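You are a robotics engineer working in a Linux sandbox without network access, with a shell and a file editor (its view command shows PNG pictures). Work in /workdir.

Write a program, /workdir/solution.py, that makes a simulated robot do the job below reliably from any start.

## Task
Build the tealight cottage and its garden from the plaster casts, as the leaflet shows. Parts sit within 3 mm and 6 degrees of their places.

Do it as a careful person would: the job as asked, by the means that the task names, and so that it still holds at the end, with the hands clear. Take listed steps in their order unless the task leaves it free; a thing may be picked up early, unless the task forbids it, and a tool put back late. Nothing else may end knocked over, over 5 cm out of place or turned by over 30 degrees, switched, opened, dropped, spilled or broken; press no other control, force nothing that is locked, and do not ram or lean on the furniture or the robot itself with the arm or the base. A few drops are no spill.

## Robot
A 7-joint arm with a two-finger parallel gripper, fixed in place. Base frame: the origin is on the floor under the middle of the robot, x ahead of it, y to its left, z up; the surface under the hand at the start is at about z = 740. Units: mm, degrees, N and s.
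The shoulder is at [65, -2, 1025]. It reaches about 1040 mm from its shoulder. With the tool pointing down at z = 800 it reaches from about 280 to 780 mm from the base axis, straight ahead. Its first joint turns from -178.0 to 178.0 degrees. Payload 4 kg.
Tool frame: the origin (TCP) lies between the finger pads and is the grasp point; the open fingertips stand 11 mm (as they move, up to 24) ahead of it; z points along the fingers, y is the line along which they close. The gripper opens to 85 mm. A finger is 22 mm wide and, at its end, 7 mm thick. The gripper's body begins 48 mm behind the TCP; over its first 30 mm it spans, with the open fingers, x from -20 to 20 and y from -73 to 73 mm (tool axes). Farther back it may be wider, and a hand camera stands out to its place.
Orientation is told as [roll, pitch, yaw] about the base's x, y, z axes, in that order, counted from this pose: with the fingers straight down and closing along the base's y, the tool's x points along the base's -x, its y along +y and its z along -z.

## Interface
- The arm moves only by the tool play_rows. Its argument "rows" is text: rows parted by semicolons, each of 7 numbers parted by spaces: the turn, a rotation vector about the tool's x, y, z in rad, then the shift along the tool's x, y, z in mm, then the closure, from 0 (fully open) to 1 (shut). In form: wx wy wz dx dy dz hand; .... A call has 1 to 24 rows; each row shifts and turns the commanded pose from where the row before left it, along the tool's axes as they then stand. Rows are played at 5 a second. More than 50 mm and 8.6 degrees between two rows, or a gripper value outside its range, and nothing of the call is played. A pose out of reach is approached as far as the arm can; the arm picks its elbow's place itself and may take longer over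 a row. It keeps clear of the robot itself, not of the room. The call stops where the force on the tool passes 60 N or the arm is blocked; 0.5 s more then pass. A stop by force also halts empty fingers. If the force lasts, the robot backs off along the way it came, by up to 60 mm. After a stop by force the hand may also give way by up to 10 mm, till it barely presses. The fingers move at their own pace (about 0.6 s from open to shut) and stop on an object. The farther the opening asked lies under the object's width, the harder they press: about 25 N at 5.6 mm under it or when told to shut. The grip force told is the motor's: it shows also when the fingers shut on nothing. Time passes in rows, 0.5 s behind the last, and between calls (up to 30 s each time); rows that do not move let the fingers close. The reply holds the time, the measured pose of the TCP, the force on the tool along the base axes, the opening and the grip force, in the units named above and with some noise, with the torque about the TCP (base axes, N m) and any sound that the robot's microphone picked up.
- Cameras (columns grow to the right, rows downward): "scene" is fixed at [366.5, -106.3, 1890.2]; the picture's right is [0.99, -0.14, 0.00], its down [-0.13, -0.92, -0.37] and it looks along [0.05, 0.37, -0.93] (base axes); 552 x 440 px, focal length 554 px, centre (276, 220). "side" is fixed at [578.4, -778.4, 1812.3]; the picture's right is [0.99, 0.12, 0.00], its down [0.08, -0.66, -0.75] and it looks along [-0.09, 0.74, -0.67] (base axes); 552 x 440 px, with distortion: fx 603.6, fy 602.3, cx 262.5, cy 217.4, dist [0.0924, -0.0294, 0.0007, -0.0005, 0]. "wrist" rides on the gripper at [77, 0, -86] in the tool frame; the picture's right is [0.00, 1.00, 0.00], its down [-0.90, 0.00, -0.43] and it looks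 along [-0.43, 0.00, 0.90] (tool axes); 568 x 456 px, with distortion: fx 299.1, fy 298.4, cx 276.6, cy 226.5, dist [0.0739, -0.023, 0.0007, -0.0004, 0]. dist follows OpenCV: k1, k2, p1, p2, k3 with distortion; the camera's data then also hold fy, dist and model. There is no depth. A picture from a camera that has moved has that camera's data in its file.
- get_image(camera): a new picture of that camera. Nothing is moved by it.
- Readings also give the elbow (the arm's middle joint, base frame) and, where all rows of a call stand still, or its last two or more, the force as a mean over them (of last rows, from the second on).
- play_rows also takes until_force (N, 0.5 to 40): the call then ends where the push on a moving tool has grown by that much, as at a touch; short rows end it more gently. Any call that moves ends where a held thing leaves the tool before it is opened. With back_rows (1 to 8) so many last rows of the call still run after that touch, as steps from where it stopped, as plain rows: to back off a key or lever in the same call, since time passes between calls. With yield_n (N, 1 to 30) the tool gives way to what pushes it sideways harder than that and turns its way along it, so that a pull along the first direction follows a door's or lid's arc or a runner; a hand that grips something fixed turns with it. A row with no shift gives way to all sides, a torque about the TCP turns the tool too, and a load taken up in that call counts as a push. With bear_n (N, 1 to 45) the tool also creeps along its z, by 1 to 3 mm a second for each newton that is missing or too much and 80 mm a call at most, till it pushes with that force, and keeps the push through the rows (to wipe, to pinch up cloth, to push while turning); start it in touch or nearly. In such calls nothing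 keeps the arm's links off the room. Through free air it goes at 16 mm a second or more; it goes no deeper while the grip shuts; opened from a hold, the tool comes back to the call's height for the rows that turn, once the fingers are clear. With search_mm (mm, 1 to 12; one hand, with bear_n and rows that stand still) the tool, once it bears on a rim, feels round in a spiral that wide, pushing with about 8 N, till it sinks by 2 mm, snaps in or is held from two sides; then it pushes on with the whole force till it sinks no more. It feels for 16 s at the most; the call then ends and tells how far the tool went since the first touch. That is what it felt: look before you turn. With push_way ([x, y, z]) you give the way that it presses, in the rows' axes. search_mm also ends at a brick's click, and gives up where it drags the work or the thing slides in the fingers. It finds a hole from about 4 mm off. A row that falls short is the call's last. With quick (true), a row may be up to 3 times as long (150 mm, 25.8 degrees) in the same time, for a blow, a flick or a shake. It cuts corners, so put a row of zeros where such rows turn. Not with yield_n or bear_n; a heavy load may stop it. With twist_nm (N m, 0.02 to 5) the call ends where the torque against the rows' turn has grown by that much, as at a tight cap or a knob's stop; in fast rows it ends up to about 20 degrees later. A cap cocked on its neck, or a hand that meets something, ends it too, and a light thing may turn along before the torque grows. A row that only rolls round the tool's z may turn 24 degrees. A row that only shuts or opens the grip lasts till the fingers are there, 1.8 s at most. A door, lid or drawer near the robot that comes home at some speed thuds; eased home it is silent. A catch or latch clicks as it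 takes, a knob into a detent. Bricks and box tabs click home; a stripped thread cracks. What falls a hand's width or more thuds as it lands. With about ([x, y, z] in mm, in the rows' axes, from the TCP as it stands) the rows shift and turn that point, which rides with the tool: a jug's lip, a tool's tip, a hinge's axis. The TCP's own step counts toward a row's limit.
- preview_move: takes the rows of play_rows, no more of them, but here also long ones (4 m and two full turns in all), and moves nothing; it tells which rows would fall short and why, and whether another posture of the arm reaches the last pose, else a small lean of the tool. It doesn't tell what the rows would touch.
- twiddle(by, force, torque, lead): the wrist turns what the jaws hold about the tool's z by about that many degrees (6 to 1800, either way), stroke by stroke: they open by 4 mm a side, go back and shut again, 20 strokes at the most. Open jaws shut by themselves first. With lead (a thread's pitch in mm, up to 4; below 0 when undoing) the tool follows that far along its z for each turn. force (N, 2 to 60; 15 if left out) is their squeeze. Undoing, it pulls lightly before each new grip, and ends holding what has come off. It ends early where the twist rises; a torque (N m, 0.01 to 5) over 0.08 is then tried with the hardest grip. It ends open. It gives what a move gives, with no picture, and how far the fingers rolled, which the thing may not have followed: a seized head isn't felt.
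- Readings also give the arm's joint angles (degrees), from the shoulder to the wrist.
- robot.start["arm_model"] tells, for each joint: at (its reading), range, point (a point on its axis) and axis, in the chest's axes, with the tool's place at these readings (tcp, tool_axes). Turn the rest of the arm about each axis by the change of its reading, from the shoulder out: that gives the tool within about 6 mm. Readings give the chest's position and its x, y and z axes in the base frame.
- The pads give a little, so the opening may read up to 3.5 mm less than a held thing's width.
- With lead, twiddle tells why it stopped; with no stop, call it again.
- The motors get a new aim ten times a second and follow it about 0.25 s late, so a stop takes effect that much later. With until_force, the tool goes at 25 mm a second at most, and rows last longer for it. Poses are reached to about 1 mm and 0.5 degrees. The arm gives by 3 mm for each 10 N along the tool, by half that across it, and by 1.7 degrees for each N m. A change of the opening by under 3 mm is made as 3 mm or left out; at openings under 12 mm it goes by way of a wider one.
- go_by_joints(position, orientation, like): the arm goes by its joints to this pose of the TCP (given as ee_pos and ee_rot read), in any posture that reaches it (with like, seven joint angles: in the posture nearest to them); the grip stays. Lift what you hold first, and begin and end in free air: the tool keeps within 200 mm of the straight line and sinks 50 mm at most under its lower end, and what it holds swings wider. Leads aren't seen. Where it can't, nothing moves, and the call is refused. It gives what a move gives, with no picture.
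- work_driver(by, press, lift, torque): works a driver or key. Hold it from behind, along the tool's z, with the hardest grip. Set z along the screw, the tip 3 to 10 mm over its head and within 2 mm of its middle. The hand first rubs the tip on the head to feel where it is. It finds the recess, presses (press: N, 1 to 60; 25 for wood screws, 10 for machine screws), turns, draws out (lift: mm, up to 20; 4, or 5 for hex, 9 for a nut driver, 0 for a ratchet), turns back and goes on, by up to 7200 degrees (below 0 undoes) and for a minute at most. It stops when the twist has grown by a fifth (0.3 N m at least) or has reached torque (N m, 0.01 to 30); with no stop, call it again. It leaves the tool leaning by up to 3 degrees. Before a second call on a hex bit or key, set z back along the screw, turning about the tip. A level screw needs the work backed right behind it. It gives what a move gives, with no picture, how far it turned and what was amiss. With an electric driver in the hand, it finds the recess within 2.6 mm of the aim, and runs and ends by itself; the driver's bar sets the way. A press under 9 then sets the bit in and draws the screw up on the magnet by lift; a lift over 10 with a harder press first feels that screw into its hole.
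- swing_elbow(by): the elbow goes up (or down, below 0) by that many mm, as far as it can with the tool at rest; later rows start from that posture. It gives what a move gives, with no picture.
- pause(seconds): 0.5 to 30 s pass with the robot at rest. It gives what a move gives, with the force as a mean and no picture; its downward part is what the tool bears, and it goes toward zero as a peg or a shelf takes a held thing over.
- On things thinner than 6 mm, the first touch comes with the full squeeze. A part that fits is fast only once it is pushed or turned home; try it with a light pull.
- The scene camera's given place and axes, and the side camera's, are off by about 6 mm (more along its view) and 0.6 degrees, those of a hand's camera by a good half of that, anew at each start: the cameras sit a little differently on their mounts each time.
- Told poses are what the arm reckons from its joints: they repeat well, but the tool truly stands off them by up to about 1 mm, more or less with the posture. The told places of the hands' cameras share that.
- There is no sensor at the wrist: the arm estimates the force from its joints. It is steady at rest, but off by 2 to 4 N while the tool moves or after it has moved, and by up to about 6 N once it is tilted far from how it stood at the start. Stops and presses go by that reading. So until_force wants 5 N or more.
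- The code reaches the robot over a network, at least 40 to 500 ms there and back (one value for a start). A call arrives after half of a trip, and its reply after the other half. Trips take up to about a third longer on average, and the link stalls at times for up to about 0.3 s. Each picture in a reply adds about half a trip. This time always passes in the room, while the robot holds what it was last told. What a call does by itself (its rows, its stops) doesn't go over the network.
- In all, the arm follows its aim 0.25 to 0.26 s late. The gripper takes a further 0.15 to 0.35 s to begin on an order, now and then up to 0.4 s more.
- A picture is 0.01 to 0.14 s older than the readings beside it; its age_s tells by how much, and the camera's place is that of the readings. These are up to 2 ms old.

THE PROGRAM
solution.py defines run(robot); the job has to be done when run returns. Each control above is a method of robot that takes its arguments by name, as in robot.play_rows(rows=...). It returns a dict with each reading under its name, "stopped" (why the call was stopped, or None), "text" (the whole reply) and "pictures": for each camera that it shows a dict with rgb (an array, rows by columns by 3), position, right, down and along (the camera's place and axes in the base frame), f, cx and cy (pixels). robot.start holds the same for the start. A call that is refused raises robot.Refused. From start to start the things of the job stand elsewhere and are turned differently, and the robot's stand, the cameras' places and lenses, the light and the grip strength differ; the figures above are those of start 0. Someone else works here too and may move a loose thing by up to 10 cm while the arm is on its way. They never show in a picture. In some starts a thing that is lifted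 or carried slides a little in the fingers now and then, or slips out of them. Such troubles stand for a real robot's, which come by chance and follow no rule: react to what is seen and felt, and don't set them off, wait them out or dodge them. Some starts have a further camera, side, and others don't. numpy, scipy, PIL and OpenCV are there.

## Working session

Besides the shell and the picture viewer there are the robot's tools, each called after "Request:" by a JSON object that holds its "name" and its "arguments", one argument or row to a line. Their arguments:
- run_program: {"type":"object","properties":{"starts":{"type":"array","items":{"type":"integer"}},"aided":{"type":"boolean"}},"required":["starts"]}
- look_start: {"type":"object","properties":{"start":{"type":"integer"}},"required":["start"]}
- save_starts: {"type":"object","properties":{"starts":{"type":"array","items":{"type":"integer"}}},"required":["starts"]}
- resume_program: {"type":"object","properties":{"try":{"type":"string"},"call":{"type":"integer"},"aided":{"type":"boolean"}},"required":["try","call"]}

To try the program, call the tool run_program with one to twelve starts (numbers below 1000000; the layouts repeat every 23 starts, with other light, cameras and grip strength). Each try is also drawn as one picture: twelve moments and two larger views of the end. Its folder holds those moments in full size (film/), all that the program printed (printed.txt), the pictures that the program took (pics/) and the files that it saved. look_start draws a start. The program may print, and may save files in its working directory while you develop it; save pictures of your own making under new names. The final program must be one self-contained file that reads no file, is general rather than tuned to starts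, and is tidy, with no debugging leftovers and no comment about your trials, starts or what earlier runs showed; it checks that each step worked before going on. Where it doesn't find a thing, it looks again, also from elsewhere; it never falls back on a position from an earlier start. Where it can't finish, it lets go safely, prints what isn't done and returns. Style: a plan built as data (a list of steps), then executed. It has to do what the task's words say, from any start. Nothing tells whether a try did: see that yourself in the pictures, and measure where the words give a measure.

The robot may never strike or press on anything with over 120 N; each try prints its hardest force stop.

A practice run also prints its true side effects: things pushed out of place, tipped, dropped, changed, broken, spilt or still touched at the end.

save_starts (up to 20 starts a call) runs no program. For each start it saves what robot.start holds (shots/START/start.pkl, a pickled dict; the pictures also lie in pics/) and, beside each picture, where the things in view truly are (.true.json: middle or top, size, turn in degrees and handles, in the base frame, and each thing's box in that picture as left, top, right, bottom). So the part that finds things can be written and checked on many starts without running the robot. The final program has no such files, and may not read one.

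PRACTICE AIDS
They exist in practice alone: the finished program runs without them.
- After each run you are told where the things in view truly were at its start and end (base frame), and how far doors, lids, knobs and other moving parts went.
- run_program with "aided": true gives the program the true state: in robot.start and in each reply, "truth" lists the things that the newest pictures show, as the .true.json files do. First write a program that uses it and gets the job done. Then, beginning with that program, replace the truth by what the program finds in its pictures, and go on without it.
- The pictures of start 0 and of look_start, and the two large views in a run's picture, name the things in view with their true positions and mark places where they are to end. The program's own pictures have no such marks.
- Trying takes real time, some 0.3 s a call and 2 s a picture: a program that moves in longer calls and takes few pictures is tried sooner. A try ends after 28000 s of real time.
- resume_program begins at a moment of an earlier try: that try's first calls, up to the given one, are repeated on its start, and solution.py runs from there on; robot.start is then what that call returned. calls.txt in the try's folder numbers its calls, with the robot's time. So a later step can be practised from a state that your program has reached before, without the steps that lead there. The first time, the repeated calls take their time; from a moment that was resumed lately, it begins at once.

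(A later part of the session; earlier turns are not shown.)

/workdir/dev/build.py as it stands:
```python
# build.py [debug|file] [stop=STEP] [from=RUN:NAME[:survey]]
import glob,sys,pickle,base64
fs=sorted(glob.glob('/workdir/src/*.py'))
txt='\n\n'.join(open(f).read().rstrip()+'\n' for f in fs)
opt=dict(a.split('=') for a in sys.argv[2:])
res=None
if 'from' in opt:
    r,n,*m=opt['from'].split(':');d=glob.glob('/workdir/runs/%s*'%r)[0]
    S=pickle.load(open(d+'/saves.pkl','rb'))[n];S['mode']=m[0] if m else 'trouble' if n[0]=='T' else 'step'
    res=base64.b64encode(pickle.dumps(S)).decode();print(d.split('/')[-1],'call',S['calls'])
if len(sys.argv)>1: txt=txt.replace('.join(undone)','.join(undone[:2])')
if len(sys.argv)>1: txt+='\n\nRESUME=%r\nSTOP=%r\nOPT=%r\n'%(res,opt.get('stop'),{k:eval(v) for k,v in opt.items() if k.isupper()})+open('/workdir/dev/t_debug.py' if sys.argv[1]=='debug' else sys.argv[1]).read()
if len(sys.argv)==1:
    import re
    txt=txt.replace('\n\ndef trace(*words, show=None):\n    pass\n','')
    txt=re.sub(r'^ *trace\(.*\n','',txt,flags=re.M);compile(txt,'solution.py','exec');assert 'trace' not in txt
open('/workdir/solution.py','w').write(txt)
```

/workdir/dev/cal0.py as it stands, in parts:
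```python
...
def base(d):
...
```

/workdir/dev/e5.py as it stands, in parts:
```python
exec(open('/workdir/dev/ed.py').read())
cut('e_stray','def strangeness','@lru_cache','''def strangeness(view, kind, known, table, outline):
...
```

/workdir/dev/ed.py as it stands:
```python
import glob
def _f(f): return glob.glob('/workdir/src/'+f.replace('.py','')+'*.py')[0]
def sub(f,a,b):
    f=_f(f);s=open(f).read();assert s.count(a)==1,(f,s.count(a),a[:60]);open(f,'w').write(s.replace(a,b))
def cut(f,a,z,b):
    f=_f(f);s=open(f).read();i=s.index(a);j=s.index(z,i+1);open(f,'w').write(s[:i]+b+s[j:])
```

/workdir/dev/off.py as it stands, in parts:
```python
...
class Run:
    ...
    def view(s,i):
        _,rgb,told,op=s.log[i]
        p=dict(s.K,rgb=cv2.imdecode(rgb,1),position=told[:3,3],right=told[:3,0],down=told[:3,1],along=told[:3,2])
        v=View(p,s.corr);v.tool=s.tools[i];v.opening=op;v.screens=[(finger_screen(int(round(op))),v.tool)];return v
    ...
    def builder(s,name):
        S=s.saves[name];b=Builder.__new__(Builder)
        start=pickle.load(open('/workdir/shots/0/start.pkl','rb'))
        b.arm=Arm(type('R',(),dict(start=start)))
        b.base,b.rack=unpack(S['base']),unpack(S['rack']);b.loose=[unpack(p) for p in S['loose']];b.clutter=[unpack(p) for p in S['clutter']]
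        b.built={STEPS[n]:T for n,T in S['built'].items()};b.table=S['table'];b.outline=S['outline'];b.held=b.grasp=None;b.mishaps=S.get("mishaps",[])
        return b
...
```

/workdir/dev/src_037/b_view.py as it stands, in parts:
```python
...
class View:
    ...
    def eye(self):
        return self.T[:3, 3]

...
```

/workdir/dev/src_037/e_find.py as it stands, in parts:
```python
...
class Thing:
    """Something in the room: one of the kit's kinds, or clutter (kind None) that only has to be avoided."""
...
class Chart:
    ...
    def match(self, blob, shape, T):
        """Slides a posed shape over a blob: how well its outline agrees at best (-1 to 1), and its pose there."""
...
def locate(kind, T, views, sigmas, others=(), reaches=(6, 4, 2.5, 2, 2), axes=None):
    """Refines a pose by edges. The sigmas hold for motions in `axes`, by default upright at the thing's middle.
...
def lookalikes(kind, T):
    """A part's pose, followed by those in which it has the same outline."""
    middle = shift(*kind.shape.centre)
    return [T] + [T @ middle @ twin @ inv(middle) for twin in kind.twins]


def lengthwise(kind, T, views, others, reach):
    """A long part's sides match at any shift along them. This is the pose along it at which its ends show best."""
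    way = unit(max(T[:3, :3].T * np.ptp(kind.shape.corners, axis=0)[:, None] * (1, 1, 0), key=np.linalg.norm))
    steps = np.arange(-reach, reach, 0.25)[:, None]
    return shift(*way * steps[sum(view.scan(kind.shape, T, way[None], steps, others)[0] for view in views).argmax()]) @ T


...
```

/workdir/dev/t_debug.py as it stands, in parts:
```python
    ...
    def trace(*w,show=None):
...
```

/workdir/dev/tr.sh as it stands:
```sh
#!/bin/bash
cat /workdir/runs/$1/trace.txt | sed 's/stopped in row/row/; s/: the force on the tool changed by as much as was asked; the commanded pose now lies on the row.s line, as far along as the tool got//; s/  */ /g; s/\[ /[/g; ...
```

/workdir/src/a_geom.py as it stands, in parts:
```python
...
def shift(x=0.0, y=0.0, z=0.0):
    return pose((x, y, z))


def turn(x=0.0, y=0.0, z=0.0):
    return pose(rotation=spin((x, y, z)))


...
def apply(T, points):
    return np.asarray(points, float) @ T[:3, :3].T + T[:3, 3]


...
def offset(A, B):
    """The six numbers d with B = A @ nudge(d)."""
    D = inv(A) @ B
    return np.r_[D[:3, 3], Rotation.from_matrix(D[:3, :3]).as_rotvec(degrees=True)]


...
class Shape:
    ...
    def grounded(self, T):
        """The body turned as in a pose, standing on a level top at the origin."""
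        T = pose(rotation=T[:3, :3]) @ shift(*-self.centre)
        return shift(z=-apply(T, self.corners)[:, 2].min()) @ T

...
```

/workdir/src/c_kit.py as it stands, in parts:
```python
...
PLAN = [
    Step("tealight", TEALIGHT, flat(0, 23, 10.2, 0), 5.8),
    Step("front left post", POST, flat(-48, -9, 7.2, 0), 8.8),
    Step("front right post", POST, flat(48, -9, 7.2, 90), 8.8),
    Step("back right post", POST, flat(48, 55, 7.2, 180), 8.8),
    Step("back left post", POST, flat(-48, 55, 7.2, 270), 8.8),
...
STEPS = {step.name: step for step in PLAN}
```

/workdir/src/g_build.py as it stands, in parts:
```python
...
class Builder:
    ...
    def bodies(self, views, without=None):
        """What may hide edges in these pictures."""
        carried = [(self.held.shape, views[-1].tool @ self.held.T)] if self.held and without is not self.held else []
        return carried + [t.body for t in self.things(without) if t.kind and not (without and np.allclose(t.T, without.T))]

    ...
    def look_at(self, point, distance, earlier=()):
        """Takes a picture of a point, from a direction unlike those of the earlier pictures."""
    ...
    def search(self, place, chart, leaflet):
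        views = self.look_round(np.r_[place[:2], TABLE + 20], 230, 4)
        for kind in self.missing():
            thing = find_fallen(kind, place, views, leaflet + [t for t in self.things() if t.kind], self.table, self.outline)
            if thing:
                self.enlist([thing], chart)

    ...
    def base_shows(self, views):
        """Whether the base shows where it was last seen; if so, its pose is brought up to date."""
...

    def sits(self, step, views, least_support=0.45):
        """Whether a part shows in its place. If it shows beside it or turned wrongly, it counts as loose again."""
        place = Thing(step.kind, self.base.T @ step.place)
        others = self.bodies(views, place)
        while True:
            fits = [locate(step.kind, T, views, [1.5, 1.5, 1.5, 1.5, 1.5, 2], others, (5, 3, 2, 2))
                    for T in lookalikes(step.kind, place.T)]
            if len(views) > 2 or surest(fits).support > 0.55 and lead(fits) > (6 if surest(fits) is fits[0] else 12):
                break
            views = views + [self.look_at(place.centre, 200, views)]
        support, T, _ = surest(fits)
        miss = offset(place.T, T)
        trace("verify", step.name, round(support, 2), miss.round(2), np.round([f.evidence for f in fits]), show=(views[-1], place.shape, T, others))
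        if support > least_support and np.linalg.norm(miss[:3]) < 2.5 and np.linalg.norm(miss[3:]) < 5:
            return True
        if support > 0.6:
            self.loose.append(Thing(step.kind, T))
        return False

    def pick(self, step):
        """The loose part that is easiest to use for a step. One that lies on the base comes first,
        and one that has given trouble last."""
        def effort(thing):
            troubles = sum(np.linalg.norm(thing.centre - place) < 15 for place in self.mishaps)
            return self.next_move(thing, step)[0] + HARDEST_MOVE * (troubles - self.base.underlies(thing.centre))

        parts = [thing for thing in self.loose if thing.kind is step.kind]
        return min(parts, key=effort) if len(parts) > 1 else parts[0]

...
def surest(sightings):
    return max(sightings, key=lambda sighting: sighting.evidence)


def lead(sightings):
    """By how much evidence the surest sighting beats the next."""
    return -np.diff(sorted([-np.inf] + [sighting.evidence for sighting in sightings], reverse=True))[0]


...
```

```bash
cd /workdir && cat > dev/x30.py <<'E'
exec(open('/workdir/dev/off.py').read())
import re
def proud(kind,T):
    out=[shift(z=4)@T]
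    for axis in np.vstack([np.eye(3)[:2],-np.eye(3)[:2]]):
        out.append(T@kind.shape.grounded(turn(*8*axis)))
    return out
def test(b,step,views,tag):
    place=Thing(step.kind,b.base.T@step.place);others=b.bodies(views,place)
    sig=[1.5,1.5,1.5,1.5,1.5,2]
    f0=locate(step.kind,place.T,views,sig,others,(5,3,2,2))
    fs=[locate(step.kind,T,views,sig,others,(5,3,2,2)) for T in proud(step.kind,place.T)]
    def off(T):
        m=offset(place.T,T);c=np.linalg.norm(apply(T,step.kind.shape.centre)-place.centre)
        return not(np.linalg.norm(m[:3])<2.5 and np.linalg.norm(m[3:])<5)
    bad=[f for f in fs if off(f.T)]
    w=surest(bad) if bad else None
    print(tag,step.name,len(views),'nom %.2f %.0f'%(f0.support,f0.evidence),w and 'alt %.2f %.0f lead %.0f'%(w.support,w.evidence,w.evidence-f0.evidence),w and offset(place.T,w.T).round(1),flush=True)
for r in sys.argv[1:]:
  for d in sorted(glob.glob('/workdir/runs/%s*'%r)):
    R=Run(d);final=False;tag=d.split('/')[-1]
    L=open(d+'/trace.txt').read().split('\n');prev=None
    for l in L:
        if l.startswith('shown'): final=True
        m=re.match(r'\[(\d+)/(\d+)\] verify (.*?) [\d.]+ ',l)
        if m:
            step=STEPS[m[3]];i=int(m[2])
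            if final:
                b=R.builder('right fir');b.built[PLAN[-1]]=PLAN[-1].place;b.loose=[]
                views=[R.view(k) for k in range(i-3,i+1)]
                b.base_shows(views)
            else:
                if step.name not in R.saves: continue
                b=R.builder(step.name);b.loose=[];views=[R.view(k) for k in range(prev+1,i+1)][:3];b.base_shows(views)
            test(b,step,views,tag+(' F' if final else ' v'))
        m=re.match(r'\[(\d+)/(\d+)\]',l)
        if m: prev=int(m[2])
E
time python3 dev/x30.py 052_start110
```

```text
052_start110 v tealight 1 nom 0.84 25 alt 0.48 1 lead -25 [-0.5 -2.   2.3 -7.9 -0.2  0. ]
052_start110 v front left post 1 nom 0.89 43 alt 0.57 12 lead -31 [ 0.2  0.1  4.1 -0.1  0.3 -0.3]
052_start110 v front right post 1 nom 0.81 42 alt 0.80 42 lead 0 [-0.5  1.8  1.9  0.6  0.5 -0.6]
052_start110 v back right post 1 nom 0.89 44 alt 0.47 -1 lead -45 [-0.4 -5.4  1.1 -7.8  0.4  0.1]
052_start110 v back left post 1 nom 0.88 43 alt 0.49 1 lead -42 [-0.1 -5.   1.4 -7.9  0.1  0.2]
052_start110 v window wall 1 nom 0.97 48 alt 0.93 44 lead -4 [ 0.2 -0.2  4.1  0.1 -0.4  0. ]
052_start110 v left wall 1 nom 0.98 31 alt 0.95 31 lead 0 [ 4.1 -0.2  3.4 -0.  -7.6  0.4]
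052_start110 v right wall 1 nom 0.98 34 alt 0.93 31 lead -3 [ 1.2 -0.2  3.  -0.   0.1 -0. ]
052_start110 v door wall 1 nom 1.00 55 alt 0.97 52 lead -3 [-0.   0.4  4.   0.1 -1.   0. ]
052_start110 v left gable 1 nom 0.89 78 alt 0.60 17 lead -61 [ 0.3 -4.1  6.  -7.  -0.7  0.8]
052_start110 v right gable 1 nom 0.89 75 alt 0.72 40 lead -34 [ 2.5  0.5  0.1  0.1 -3.7  1.5]
052_start110 v ridge 1 nom 0.87 65 alt 0.84 59 lead -6 [-0.4  2.2  1.2  7.6 -0.   0.3]
052_start110 v back slab 1 nom 0.79 73 alt 0.69 50 lead -23 [-0.1 -1.2  1.3 -7.2  0.5  0.1]
052_start110 v front slab 1 nom 0.94 134 alt 0.57 33 lead -101 [-0.2  0.1  2.1  5.4  0.   0.2]
052_start110 v left chimney pot 1 nom 0.83 24 alt 0.72 18 lead -7 [-0.2  0.8  3.  -0.3 -0.1 -0. ]
052_start110 v right chimney pot 1 nom 0.88 20 alt 0.84 18 lead -2 [-0.1  1.3  3.3 -0.1 -0.2 -0. ]
052_start110 v left fence 1 nom 0.81 22 alt 0.83 31 lead 9 [-2.   0.4  3.7  0.   8.3  0.1]
052_start110 v right fence 1 nom 0.85 41 alt 0.80 30 lead -11 [-0.3 -0.3  4.6 -1.3 -1.  -0.3]
052_start110 v left fir 1 nom 0.79 12 alt 0.68 8 lead -4 [-1.3  0.5  2.6  0.1 -0.5 -0. ]
052_start110 v right fir 1 nom 0.77 12 alt 0.71 11 lead -2 [ 1.2  0.3  2.6  0.1  0.7 -0. ]
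052_start110 F back slab 4 nom 0.82 196 alt 0.36 -57 lead -253 [ 0.6 -0.3  3.7 -0.6 -7.3  0.1]
052_start110 F front slab 4 nom 0.84 288 alt 0.59 75 lead -213 [-0.1 -0.3  2.6 -6.5  0.1  0.1]
052_start110 F left chimney pot 4 nom 0.72 68 alt 0.55 22 lead -45 [ 0.1 -1.8  0.8 -7.  -0.3  0.1]
052_start110 F right chimney pot 4 nom 0.82 44 alt 0.66 24 lead -20 [-0.2 -1.6  1.  -7.4 -0.1 -0. ]
052_start110 F left fence 4 nom 0.55 52 alt 0.81 126 lead 74 [-2.9  0.1  3.3 -0.4  8.1  0. ]
052_start110 F right fence 4 nom 0.74 91 alt 0.74 88 lead -3 [ 0.5 -2.9 -0.2 -6.7 -0.2  0.3]
052_start110 F left fir 4 nom 0.82 34 alt 0.56 11 lead -24 [-0.7  3.3  0.9  7.8  0.3  0. ]
052_start110 F right fir 4 nom 0.75 21 alt 0.52 10 lead -11 [ 3.2 -0.   1.4  0.  -7.7  0. ]
real	0m9.480s
user	0m9.454s
sys	0m0.142s
```

```bash
cd /workdir && (python3 dev/x30.py 052 > /tmp/x30a.txt 2>&1 & python3 dev/x30.py 034 > /tmp/x30b.txt 2>&1; wait); cat /tmp/x30a.txt /tmp/x30b.txt | grep -c lead; cat /tmp/x30a.txt /tmp/x30b.txt | grep -v "nom" | tail -5; cat /tmp/x30a.txt /tmp/x30b.txt | awk '{for(i=1;i<=NF;i++) if($i=="lead" && $(i+1)>2) print $(i+1), $0}' | sort -n -r | head -40
```

```text
654
74 052_start110 F left fence 4 nom 0.55 52 alt 0.81 126 lead 74 [-2.9  0.1  3.3 -0.4  8.1  0. ]
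29 052_start109 v door wall 1 nom 0.73 20 alt 0.95 49 lead 29 [ 0.4  0.1  4.9  0.1  0.4 -0.1]
18 052_start34 F left fence 4 nom 0.68 70 alt 0.73 88 lead 18 [-0.  -3.6  0.7 -7.  -0.2  0.2]
14 034_start47 F left fence 4 nom 0.72 103 alt 0.74 117 lead 14 [-0.1 -2.6  0.1 -6.2 -0.1  0.2]
11 034_start39 F right fence 4 nom 0.71 82 alt 0.73 93 lead 11 [-0.4 -2.7  0.7 -6.8 -0.2  0.3]
9 052_start110 v left fence 1 nom 0.81 22 alt 0.83 31 lead 9 [-2.   0.4  3.7  0.   8.3  0.1]
8 052_start109 v door wall 3 nom 0.28 -23 alt 0.33 -16 lead 8 [ 0.4  0.4  4.4 -0.8  0.4 -0.3]
7 052_start46 v right wall 1 nom 0.82 21 alt 0.90 28 lead 7 [ 3.8 -0.1  4.   0.1 -8.  -0.3]
7 052_start34 F right fence 4 nom 0.69 71 alt 0.73 78 lead 7 [-0.3 -3.5  0.4 -7.3  0.2  0.6]
6 052_start13 v ridge 1 nom 0.86 56 alt 0.81 61 lead 6 [-0.2 -0.8  1.  -7.7  0.3  0.1]
5 052_start49 v ridge 1 nom 0.85 56 alt 0.83 61 lead 5 [ 0.3  1.6  1.2  7.6  0.3 -0. ]
5 052_start34 v right wall 1 nom 0.95 27 alt 0.93 31 lead 5 [-0.9  0.6  3.5  0.5 -0.1  0.2]
5 052_start22 F right fence 4 nom 0.65 55 alt 0.67 60 lead 5 [-0.1 -3.3  0.2 -7.  -0.1 -0.3]
5 034_start47 v door wall 1 nom 0.94 42 alt 0.93 48 lead 5 [-0.2  0.5  4.1  1.3 -0.7 -0.1]
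5 034_start46 v right wall 1 nom 0.81 21 alt 0.85 25 lead 5 [ 3.8 -0.   3.9 -0.2 -7.9 -0.4]
4 052_start9 v right fir 1 nom 0.76 8 alt 0.79 12 lead 4 [-0.2  2.9  1.2  7.7  0.1  0. ]
4 052_start9 F left fence 4 nom 0.71 98 alt 0.71 102 lead 4 [ 0.4 -3.3  0.  -6.4  0.1  0.3]
4 052_start34 v door wall 1 nom 0.89 42 alt 0.93 45 lead 4 [-2.9  0.5  5.4  0.1  7.9  0.1]
4 034_start42 v window wall 1 nom 0.87 38 alt 0.91 42 lead 4 [-0.2  0.1  4.3 -0.   0.7 -0. ]
3 052_start49 v right fir 1 nom 0.70 8 alt 0.79 11 lead 3 [-2.7  0.2  1.1 -0.   7.4  0. ]
3 052_start46 v left wall 1 nom 0.89 26 alt 0.92 29 lead 3 [-3.7 -0.   4.  -0.1  8.  -0.1]
3 052_start1 v right wall 1 nom 0.96 28 alt 0.93 31 lead 3 [ 0.4  0.1  3.6  0.6  0.4 -0.5]
```

```bash
cd /workdir && grep -n "^def locate" -B3 -A16 src/*.py; grep -n "def grounded" -A8 src/a_geom.py; grep -n "^def route" -A40 src/f_plan.py
```

```text
src/e_find.py-217-Sighting = namedtuple("Sighting", "support T evidence")
src/e_find.py-218-
src/e_find.py-219-
src/e_find.py:220:def locate(kind, T, views, sigmas, others=(), reaches=(6, 4, 2.5, 2, 2), axes=None):
src/e_find.py-221-    """Refines a pose by edges. The sigmas hold for motions in `axes`, by default upright at the thing's middle.
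src/e_find.py-222-
src/e_find.py-223-    Pictures from different postures of the arm disagree a little, so each may see the thing slightly shifted.
src/e_find.py-224-    """
src/e_find.py-225-    frame = shift(*apply(T, kind.shape.centre)) if axes is None else axes
src/e_find.py-226-    local = inv(frame) @ T
src/e_find.py-227-
src/e_find.py-228-    def scenes(d):
src/e_find.py-229-        placed = frame @ nudge(d) @ local
src/e_find.py-230-        return [(view, view.T, kind.shape, shift(x, y) @ placed, others) for view, x, y in zip(views, d[6::2], d[7::2])]
src/e_find.py-231-
src/e_find.py-232-    fit = fit_edges(scenes, np.r_[sigmas, [DISCORD * (len(views) > 1)] * 2 * len(views)], reaches=reaches)
src/e_find.py-233-    return Sighting(fit.support, frame @ nudge(fit.values) @ local, fit.evidence)
src/e_find.py-234-
src/e_find.py-235-
src/e_find.py-236-def lookalikes(kind, T):
157:    def grounded(self, T):
158-        """The body turned as in a pose, standing on a level top at the origin."""
159-        T = pose(rotation=T[:3, :3]) @ shift(*-self.centre)
160-        return shift(z=-apply(T, self.corners)[:, 2].min()) @ T
161-
162-    def lying(self, T):
163-        """The pose on a level top at the origin that the body tips into from a given one."""
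164-        planes = Solid(apply(T, self.corners - self.centre) - T[:3, 3]).planes
165-        down = planes[np.argmax(planes[:, 2] / planes[:, 3]), :3]
221:def route(arm, goal, bodies, room, pace):
222-    """The lowest way from the tool's pose to a goal: up, round the robot, and down.
223-
224-    A long way also stays above any loose thing, which may have been moved since it was seen.
225-    """
226-    start = arm.pose
227-    if np.linalg.norm((goal - start)[:2, 3]) > 60:
228-        room = Room(room.things + [Thing(None, shift(z=LOOSE_HEIGHT - TRAVEL_GAP / 2), TABLE_TOP.shape)])
229-    for level in min(start[2, 3], goal[2, 3]) + np.r_[0:120:20, 120:400:35]:
230-        a, b = (arm.within_reach(shift(z=level - T[2, 3]) @ T) if level > T[2, 3] else T for T in (start, goal))
231-        arc = [arm.within_reach(T) for T in arm.arc(a, b, arm.roll, pace)]
232-        if clear_way([a] + arc, bodies, room, TRAVEL_GAP):
233-            return line(start, a, 30 * pace) + arc + line(arc[-1], goal, 30 * pace)
234-    raise Trouble("there is no clear way")
```

```bash
cd /workdir && python3 - <<'E'
exec(open('dev/ed.py').read())
cut('g_build','    def sits(self, step','    def pick(self, step)','''    def sits(self, step, views, least_support=0.45):
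        """Whether a part shows in its place. If it shows beside it, jammed or turned wrongly, it counts as loose again."""
        place = Thing(step.kind, self.base.T @ step.place)
        others = self.bodies(views, place)

        def fit(T, doubt=0):
            sighting = locate(step.kind, T, views, [1.5, 1.5, 1.5, 1.5, 1.5, 2], others, (5, 3, 2, 2))
            return sighting._replace(evidence=sighting.evidence - doubt * len(views))

        def in_place(T):
            miss = offset(place.T, T)
            return np.linalg.norm(miss[:3]) < 2.5 and np.linalg.norm(miss[3:]) < 5

        while True:
            stuck = [fit(T, doubt=4) for T in jammed(step.kind, place.T)]
            fits = [fit(T) for T in lookalikes(step.kind, place.T)] + [other for other in stuck if not in_place(other.T)]
            if len(views) > 2 or surest(fits).support > 0.55 and lead(fits) > (6 if surest(fits) is fits[0] else 12):
                break
            views = views + [self.look_at(place.centre, 200, views)]
        support, T, _ = surest(fits)
        trace("verify", step.name, round(support, 2), offset(place.T, T).round(2), np.round([f.evidence for f in fits]), len(views), show=(views[-1], place.shape, T, others))
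        if support > least_support and in_place(T):
            return True
        if support > 0.6:
            self.loose.append(Thing(step.kind, T))
        return False

''')
sub('e_find','''def lengthwise(kind, T, views, others, reach):''','''def jammed(kind, place):
    """Poses in which a part may stick on its way into a place: too high, or with one end up."""
    across = np.eye(3)[np.argmin(np.ptp(kind.shape.corners, axis=0)[:2])]
    return [shift(z=4) @ place] + [place @ kind.shape.grounded(turn(*angle * across)) for angle in (-8, 8)]


def lengthwise(kind, T, views, others, reach):''')
s=open('dev/x30.py').read()
s=s[:s.index('def proud')]+'proud=jammed\n'+s[s.index('def test'):]
s=s[:s.index('for r in sys.argv')]+'''
for r in sys.argv[1:]:
  for d in sorted(glob.glob('/workdir/runs/%s*'%r)):
    R=Run(d);tag=d.split('/')[-1];t=open(d+'/trace.txt').read()
    if 'shown' not in t: continue
    i=int(re.search(r'/(\\d+)\\] verify',t[t.index('shown'):])[1])
    b=R.builder('right fir');b.built[PLAN[-1]]=PLAN[-1].place;b.loose=[]
    views=[R.view(k) for k in range(i-3,i+1)];b.base_shows(views)
    for step in PLAN[1:]: test(b,step,views[:3],tag)
'''
open('dev/x31.py','w').write(s)
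E
(python3 dev/x31.py 052 > /tmp/x30a.txt 2>&1 & python3 dev/x31.py 034 > /tmp/x30b.txt 2>&1; wait); cat /tmp/x30a.txt /tmp/x30b.txt | grep -c lead; cat /tmp/x30a.txt /tmp/x30b.txt | grep -v "nom" | tail -5; cat /tmp/x30a.txt /tmp/x30b.txt | awk '{for(i=1;i<=NF;i++) if($i=="lead" && $(i+1)>2) print $(i+1), $0}' | sort -n -r | head -30
```

```text
437
45 052_start110 left fence 3 nom 0.58 36 alt 0.81 81 lead 45 [-2.8  0.3  3.2 -0.   8.   0.1]
29 052_start110 left gable 3 nom 0.59 12 alt 0.80 41 lead 29 [ 1.3  1.2  3.3  1.  -0.5  0.4]
10 052_start110 door wall 3 nom 0.93 9 alt 0.89 19 lead 10 [-0.  -0.4  4.  -0.2  0.1  0.4]
10 034_start41 door wall 3 nom 0.48 0 alt 0.99 11 lead 10 [ 0.1  1.5  4.3  0.6  0.  -0.3]
9 034_start43 left gable 3 nom 0.77 31 alt 0.79 40 lead 9 [ 0.6 -0.4  3.5  0.2 -1.  -0.7]
7 052_start43 back left post 3 nom 0.00 0 alt 0.89 7 lead 7 [0.4 4.4 1.1 8.5 0.2 0.1]
7 052_start13 window wall 3 nom 0.00 0 alt 0.99 7 lead 7 [ 0.  -0.7  3.7 -0.3 -0.1  0.2]
7 034_start47 right gable 3 nom 0.64 26 alt 0.75 33 lead 7 [0.7 0.5 3.5 0.3 0.1 0.1]
7 034_start43 back left post 3 nom 0.00 0 alt 0.89 7 lead 7 [0.3 4.4 1.2 8.4 0.2 0.2]
6 052_start22 back left post 3 nom 0.00 0 alt 0.81 6 lead 6 [0.2 4.4 1.2 8.4 0.  0.1]
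6 034_start36 window wall 3 nom 0.00 0 alt 0.95 6 lead 6 [ 0.  -0.5  3.8 -0.2 -0.1  0.3]
5 052_start110 right chimney pot 3 nom 0.71 15 alt 0.79 20 lead 5 [ 0.3  1.   2.9  0.5  0.2 -0. ]
4 052_start34 back right post 3 nom 0.66 4 alt 0.74 7 lead 4 [-0.1  4.7  1.2  7.9  0.2  0. ]
4 034_start47 back right post 3 nom 0.63 4 alt 0.79 8 lead 4 [ 0.4 -0.4  4.  -0.  -0.1 -0.1]
4 034_start39 front left post 3 nom 0.62 3 alt 0.74 7 lead 4 [ 0.1  0.   4.   0.  -0.2 -0.1]
4 034_start38 back left post 3 nom 0.84 8 alt 0.87 12 lead 4 [-0.2  0.1  3.9 -0.2  0.  -0.1]
3 052_start46 front left post 3 nom 0.84 9 alt 0.88 12 lead 3 [ 0.3  0.2  4.   0.  -0.1  0. ]
3 052_start34 front right post 3 nom 0.62 2 alt 0.78 4 lead 3 [-0.1  0.3  4.   0.1 -0.   0. ]
3 052_start27 front right post 3 nom 0.84 8 alt 0.90 11 lead 3 [0.1 0.4 4.  0.1 0.  0.1]
3 052_start27 back right post 3 nom 0.82 5 alt 0.87 8 lead 3 [ 0.2  0.4  4.   0.1 -0.   0.3]
3 052_start13 front left post 3 nom 0.86 6 alt 0.88 8 lead 3 [ 0.1 -0.1  4.  -0.1 -0.  -0. ]
3 052_start110 right gable 3 nom 0.62 14 alt 0.68 17 lead 3 [ 0.3  1.4  3.4  0.7 -0.2  0.3]
3 034_start46 front left post 3 nom 0.85 8 alt 0.90 12 lead 3 [0.2 0.1 3.9 0.  0.  0.2]
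3 034_start45 back left post 3 nom 0.00 0 alt 0.70 3 lead 3 [ 0.3 -5.2  1.3 -8.  -0.   0.1]
3 034_start42 back right post 3 nom 0.67 3 alt 0.78 6 lead 3 [ 0.4 -0.1  4.   0.1 -0.3  0.2]
3 034_start42 back left post 3 nom 0.42 0 alt 0.73 3 lead 3 [-0.2  0.4  4.   0.1  0.   0. ]
3 034_start41 front right post 3 nom 0.78 6 alt 0.86 9 lead 3 [ 0.3 -0.1  4.  -0.1 -0.1 -0.1]
3 034_start37 front left post 3 nom 0.51 1 alt 0.66 4 lead 3 [ 0.7  0.1  4.1  0.  -0.3  0.1]
3 034_start36 right gable 3 nom 0.68 28 alt 0.69 31 lead 3 [ 0.5  0.3  4.1  0.1 -0.2 -0.3]
```

```bash
cd /workdir && ls runs/052_start110; grep -n "gable\|ridge\|slab\|pot" runs/052_start110/trace.txt | grep -v "pin \|guide\|stock" | cut -c1-160; grep -A3 "pressed" runs/052_start110/trace.txt | grep pressed | cut -c1-100
```

```text
calls.pkl
calls.txt
film
film.png
log.pkl
pics
printed.txt
saves.pkl
shows.pkl
solution.py
trace.txt
271:STEP left gable @316
309:[138/105] verify left gable 0.89 [ 0.01  0.32 -0.3   0.02 -0.23  0.23] [78.]
310:STEP right gable @349
348:[160/115] verify right gable 0.89 [ 0.48  0.52 -0.05  0.03 -0.06 -0.18] [75.]
349:STEP ridge @379
360:TROUBLE the ridge is not where it was T0 @392
414:[190/145] verify ridge 0.88 [-0.58  0.25  1.2   0.08  0.03  0.32] [64.]
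415:STEP back slab @467
453:[210/157] verify back slab 0.79 [-0.06 -0.42  0.4   0.24  0.18  0.08] [73. 42.]
454:STEP front slab @518
478:[224/165] verify front slab 0.94 [-0.04 -0.31  0.11  0.25  0.06  0.32] [123. 105.]
479:STEP left chimney pot @544
503:[236/173] verify left chimney pot 0.84 [-0.03 -0.62 -0.34  0.29 -0.11 -0.03] [24.]
504:STEP right chimney pot @572
524:[246/180] verify right chimney pot 0.88 [ 0.05  0.59 -0.23  0.27 -0.19  0.01] [20.]
689:shown left gable 221
690:shown right gable 209
691:shown ridge 617
692:shown back slab 631
693:[300/257] verify back slab 0.81 [-0.49 -1.03  1.15  0.06  0.33 -0.11] [196. 148.]
694:shown front slab 897
695:[301/257] verify front slab 0.84 [-0.25  0.45  0.22  0.01  0.14  0.11] [290. 207.]
696:shown left chimney pot 254
697:[302/257] verify left chimney pot 0.73 [-0.36  0.78  1.05  0.22  0.29 -0.02] [70.]
698:shown right chimney pot 148
699:[303/257] verify right chimney pot 0.82 [-0.32  1.12  1.16 -0.1  -0.13 -0.06] [45.]
pressed - [-0.8  2.8 -0.5] [ 0.36 -0.29  0.3 ] depth 5.8
pressed - [-0.5  1.4  1.8] [0.06 0.06 0.19] depth 8.8
pressed - [-1.5  2.1  1.2] [0.53 0.41 0.03] depth 8.8
pressed - [-0.9  1.2  0.3] [-0.11 -0.04  0.74] depth 8.8
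pressed - [-1.   2.4 -0.5] [0.12 0.18 0.64] depth 8.8
pressed - [-1.1  1.7 -0.1] [ 0.11 -0.05  0.48] depth 56
pressed - [-2.3  1.2  0.4] [-0.61 -0.49 -0.22] depth 56
pressed - [-0.5  1.7 -0.4] [-0.03 -0.09  0.06] depth 56
pressed - [-0.5  2.8  0.1] [0.08 0.1  0.19] depth 56
pressed - [-0.7  1.8 -0.1] [0.07 0.2  0.09] depth 7.2
pressed - [-0.7  0.9  1.6] [0.5  0.82 0.54] depth 7.2
pressed - [-2.2  1.3  2.5] [ 0.15 -0.22  0.68] depth 22.3
pressed - [0.  1.3 0.6] [0.32 0.7  0.91] depth 8
pressed - [-1.   0.7  2.5] [-0.19 -0.08  0.43] depth 8
pressed - [-0.8  2.2  3.2] [-0.15 -0.31  0.75] depth 11
pressed - [-1.1  0.7  1. ] [0.05 0.49 1.53] depth 11
pressed - [-1.7  1.9  2.3] [0.52 0.31 4.11] depth 7.8
pressed - [-2.6  2.   3.2] [0.45 0.59 3.17] depth 7.8
pressed - [-2.   2.  -0.4] [-1.21  0.56  3.49] depth 7.8
pressed - [-1.1  0.5 -0.2] [0.05 0.17 0.39] depth 7.8
pressed - [-2.1  2.9  2.4] [-0.46  0.41  0.58] depth 7.8
pressed - [ 0.   1.5 -0.8] [-0.39  0.19  0.22] depth 7.8
```

```bash
cd /workdir && python3 dev/build.py && python3 dev/lint.py; python3 dev/build.py debug "from=052_start110:right fir"
```

```text
unused local __init__ layer
attrs never read set()
lines 2308 longest 130 over 130: 0
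052_start110 call 885
```

Request:
{"name": "resume_program", "arguments": {
  "try": "052_start110",
  "call": 885
}}

```text
start 110: the program ran to its end; ended at 1613 s after 62 calls; force stops 0; side effects: none; picture: runs/053_start110/film.png
truly, at the start (base frame, mm): garden base middle [451.0, 343.0, 748.0], turned -41.0 degrees; battery tealight middle [291.0, 271.0, 757.0], turned -89.0 degrees; corner post middle [351.0, 235.0, 776.0], turned 32.0 degrees; corner post middle [185.0, 565.0, 776.0], turned -1.0 degrees; corner post middle [439.0, 555.0, 776.0], turned -142.0 degrees; corner post middle [138.0, 489.0, 776.0], turned 113.0 degrees; picket fence middle [226.0, 403.0, 764.0], turned -50.0 degrees; picket fence middle [257.0, 429.0, 764.0], turned -50.0 degrees; side wall middle [288.0, 454.0, 776.0], turned -50.0 degrees; side wall middle [319.0, 480.0, 776.0], turned -50.0 degrees; door wall middle [350.0, 505.0, 776.0], turned -50.0 degrees; window wall middle [381.0, 531.0, 776.0], turned -50.0 degrees; cottage gable middle [51.0, 511.0, 770.0], turned 51.0 degrees; roof slab middle [401.0, 145.0, 754.0], turned -14.0 degrees; chimney pot middle [792.0, 78.0, 752.0], turned 7.0 degrees; potted fir middle [770.0, 25.0, 769.0], turned -152.0 degrees
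truly, at the end (base frame, mm): garden base middle [451.0, 343.0, 748.0], turned -41.0 degrees; battery tealight middle [467.0, 361.0, 767.0], turned -90.0 degrees; corner post middle [452.0, 416.0, 783.0], turned -131.0 degrees; corner post middle [410.0, 368.0, 783.0], turned -42.0 degrees; corner post middle [482.0, 304.0, 783.0], turned 49.0 degrees; corner post middle [524.0, 352.0, 783.0], turned 139.0 degrees; picket fence middle [375.0, 321.0, 764.0], turned -41.0 degrees; picket fence middle [441.0, 263.0, 764.0], turned 139.0 degrees; side wall middle [503.0, 329.0, 784.0], turned -131.0 degrees; side wall middle [431.0, 392.0, 784.0], turned -131.0 degrees; door wall middle [445.0, 336.0, 784.0], turned -41.0 degrees; window wall middle [488.0, 384.0, 784.0], turned -41.0 degrees; cottage gable middle [431.0, 392.0, 842.0], turned -41.0 degrees; roof slab middle [445.0, 335.0, 842.0], turned -41.0 degrees; chimney pot middle [503.0, 329.0, 873.0], turned 11.0 degrees; potted fir middle [489.0, 266.0, 777.0], turned 32.0 degrees
The cottage and its garden are built.
built 20 N 31.7 presses 2
```

```bash
cd /workdir && cut -c1-170 runs/053_start110/trace.txt | grep -v "^miss\|^base\|hold" | tail -22; python3 dev/build.py debug; cat dev/ev.sh
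```

```text
shown front slab 898
[7/9] verify front slab 0.82 [-0.26  0.55  0.21 -0.06  0.18  0.08] [283. 185. -90. -42.] 4
shown left chimney pot 254
[8/9] verify left chimney pot 0.7 [ 0.03  0.88  1.18  0.3   0.43 -0.05] [60. -3. -8.] 4
shown right chimney pot 143
[9/9] verify right chimney pot 0.64 [-0.21  1.24  1.02 -0.12  0.25 -0.05] [ 22.  -4. -30.] 4
shown left fence 516
[10/9] verify left fence 0.78 [-2.83  0.    3.4  -0.44  8.13  0.04] [ 47.  43.   6. 103.] 4
shown right fence 441
[11/9] verify right fence 0.73 [ 0.39  0.1  -0.2  -0.31 -0.1   0.14] [91. 20. 19.] 4
shown left fir 103
[12/9] verify left fir 0.76 [-0.54  0.34 -0.35 -0.11  0.27 -0.01] [ 28. -14.  -8.] 4
shown right fir 87
[13/9] verify right fir 0.68 [ 0.18  0.19  0.22  0.01 -0.04  0.  ] [ 17. -20. -11.] 4
STEP left fence @918
[14/10] pin fence 0.82 [64.] [-1.8 -0.2  0.3  0.4  0.2  0.1]
grasp True 5.1 56 lean 13 10 tips 8 0
[15/11] between 0.77 [-0.33  0.17  0.63 -0.72  0.12  0.09] [ 0.86 -0.   -0.18  0.2   0.3   0.11]
opening 56.1 18.3 [-0.8  2.4 -0.1]
pressed - [-1.2  1.9  3. ] [-0.01  0.06  0.16] depth 7.8
[20/16] verify left fence 0.8 [ 0.59 -0.    0.07 -0.52 -0.08  0.13] [ 64. -16.  17.] 1
cpu 21
#!/bin/bash
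# events of all runs with this number
for d in /workdir/runs/$1*; do b=$(basename $d); echo "== $b"; /workdir/dev/tr.sh $b | sed 's/  */ /g; s/\[ /[/g; s/ \]/]/g' | awk '/^STEP/{s=$0;n=0} /^pressed/{n++} /^(TROUBLE|SOUND|STOP|SLID|UNSTEADY|felt|Traceback|cpu)/||/hold SLID/||(/^pressed/&&n>1)||(/^grasp/&&($NF>0||$(NF-1)>0)){if(s)print s; s=""; print "   " substr($0,1,130)}'; done
```

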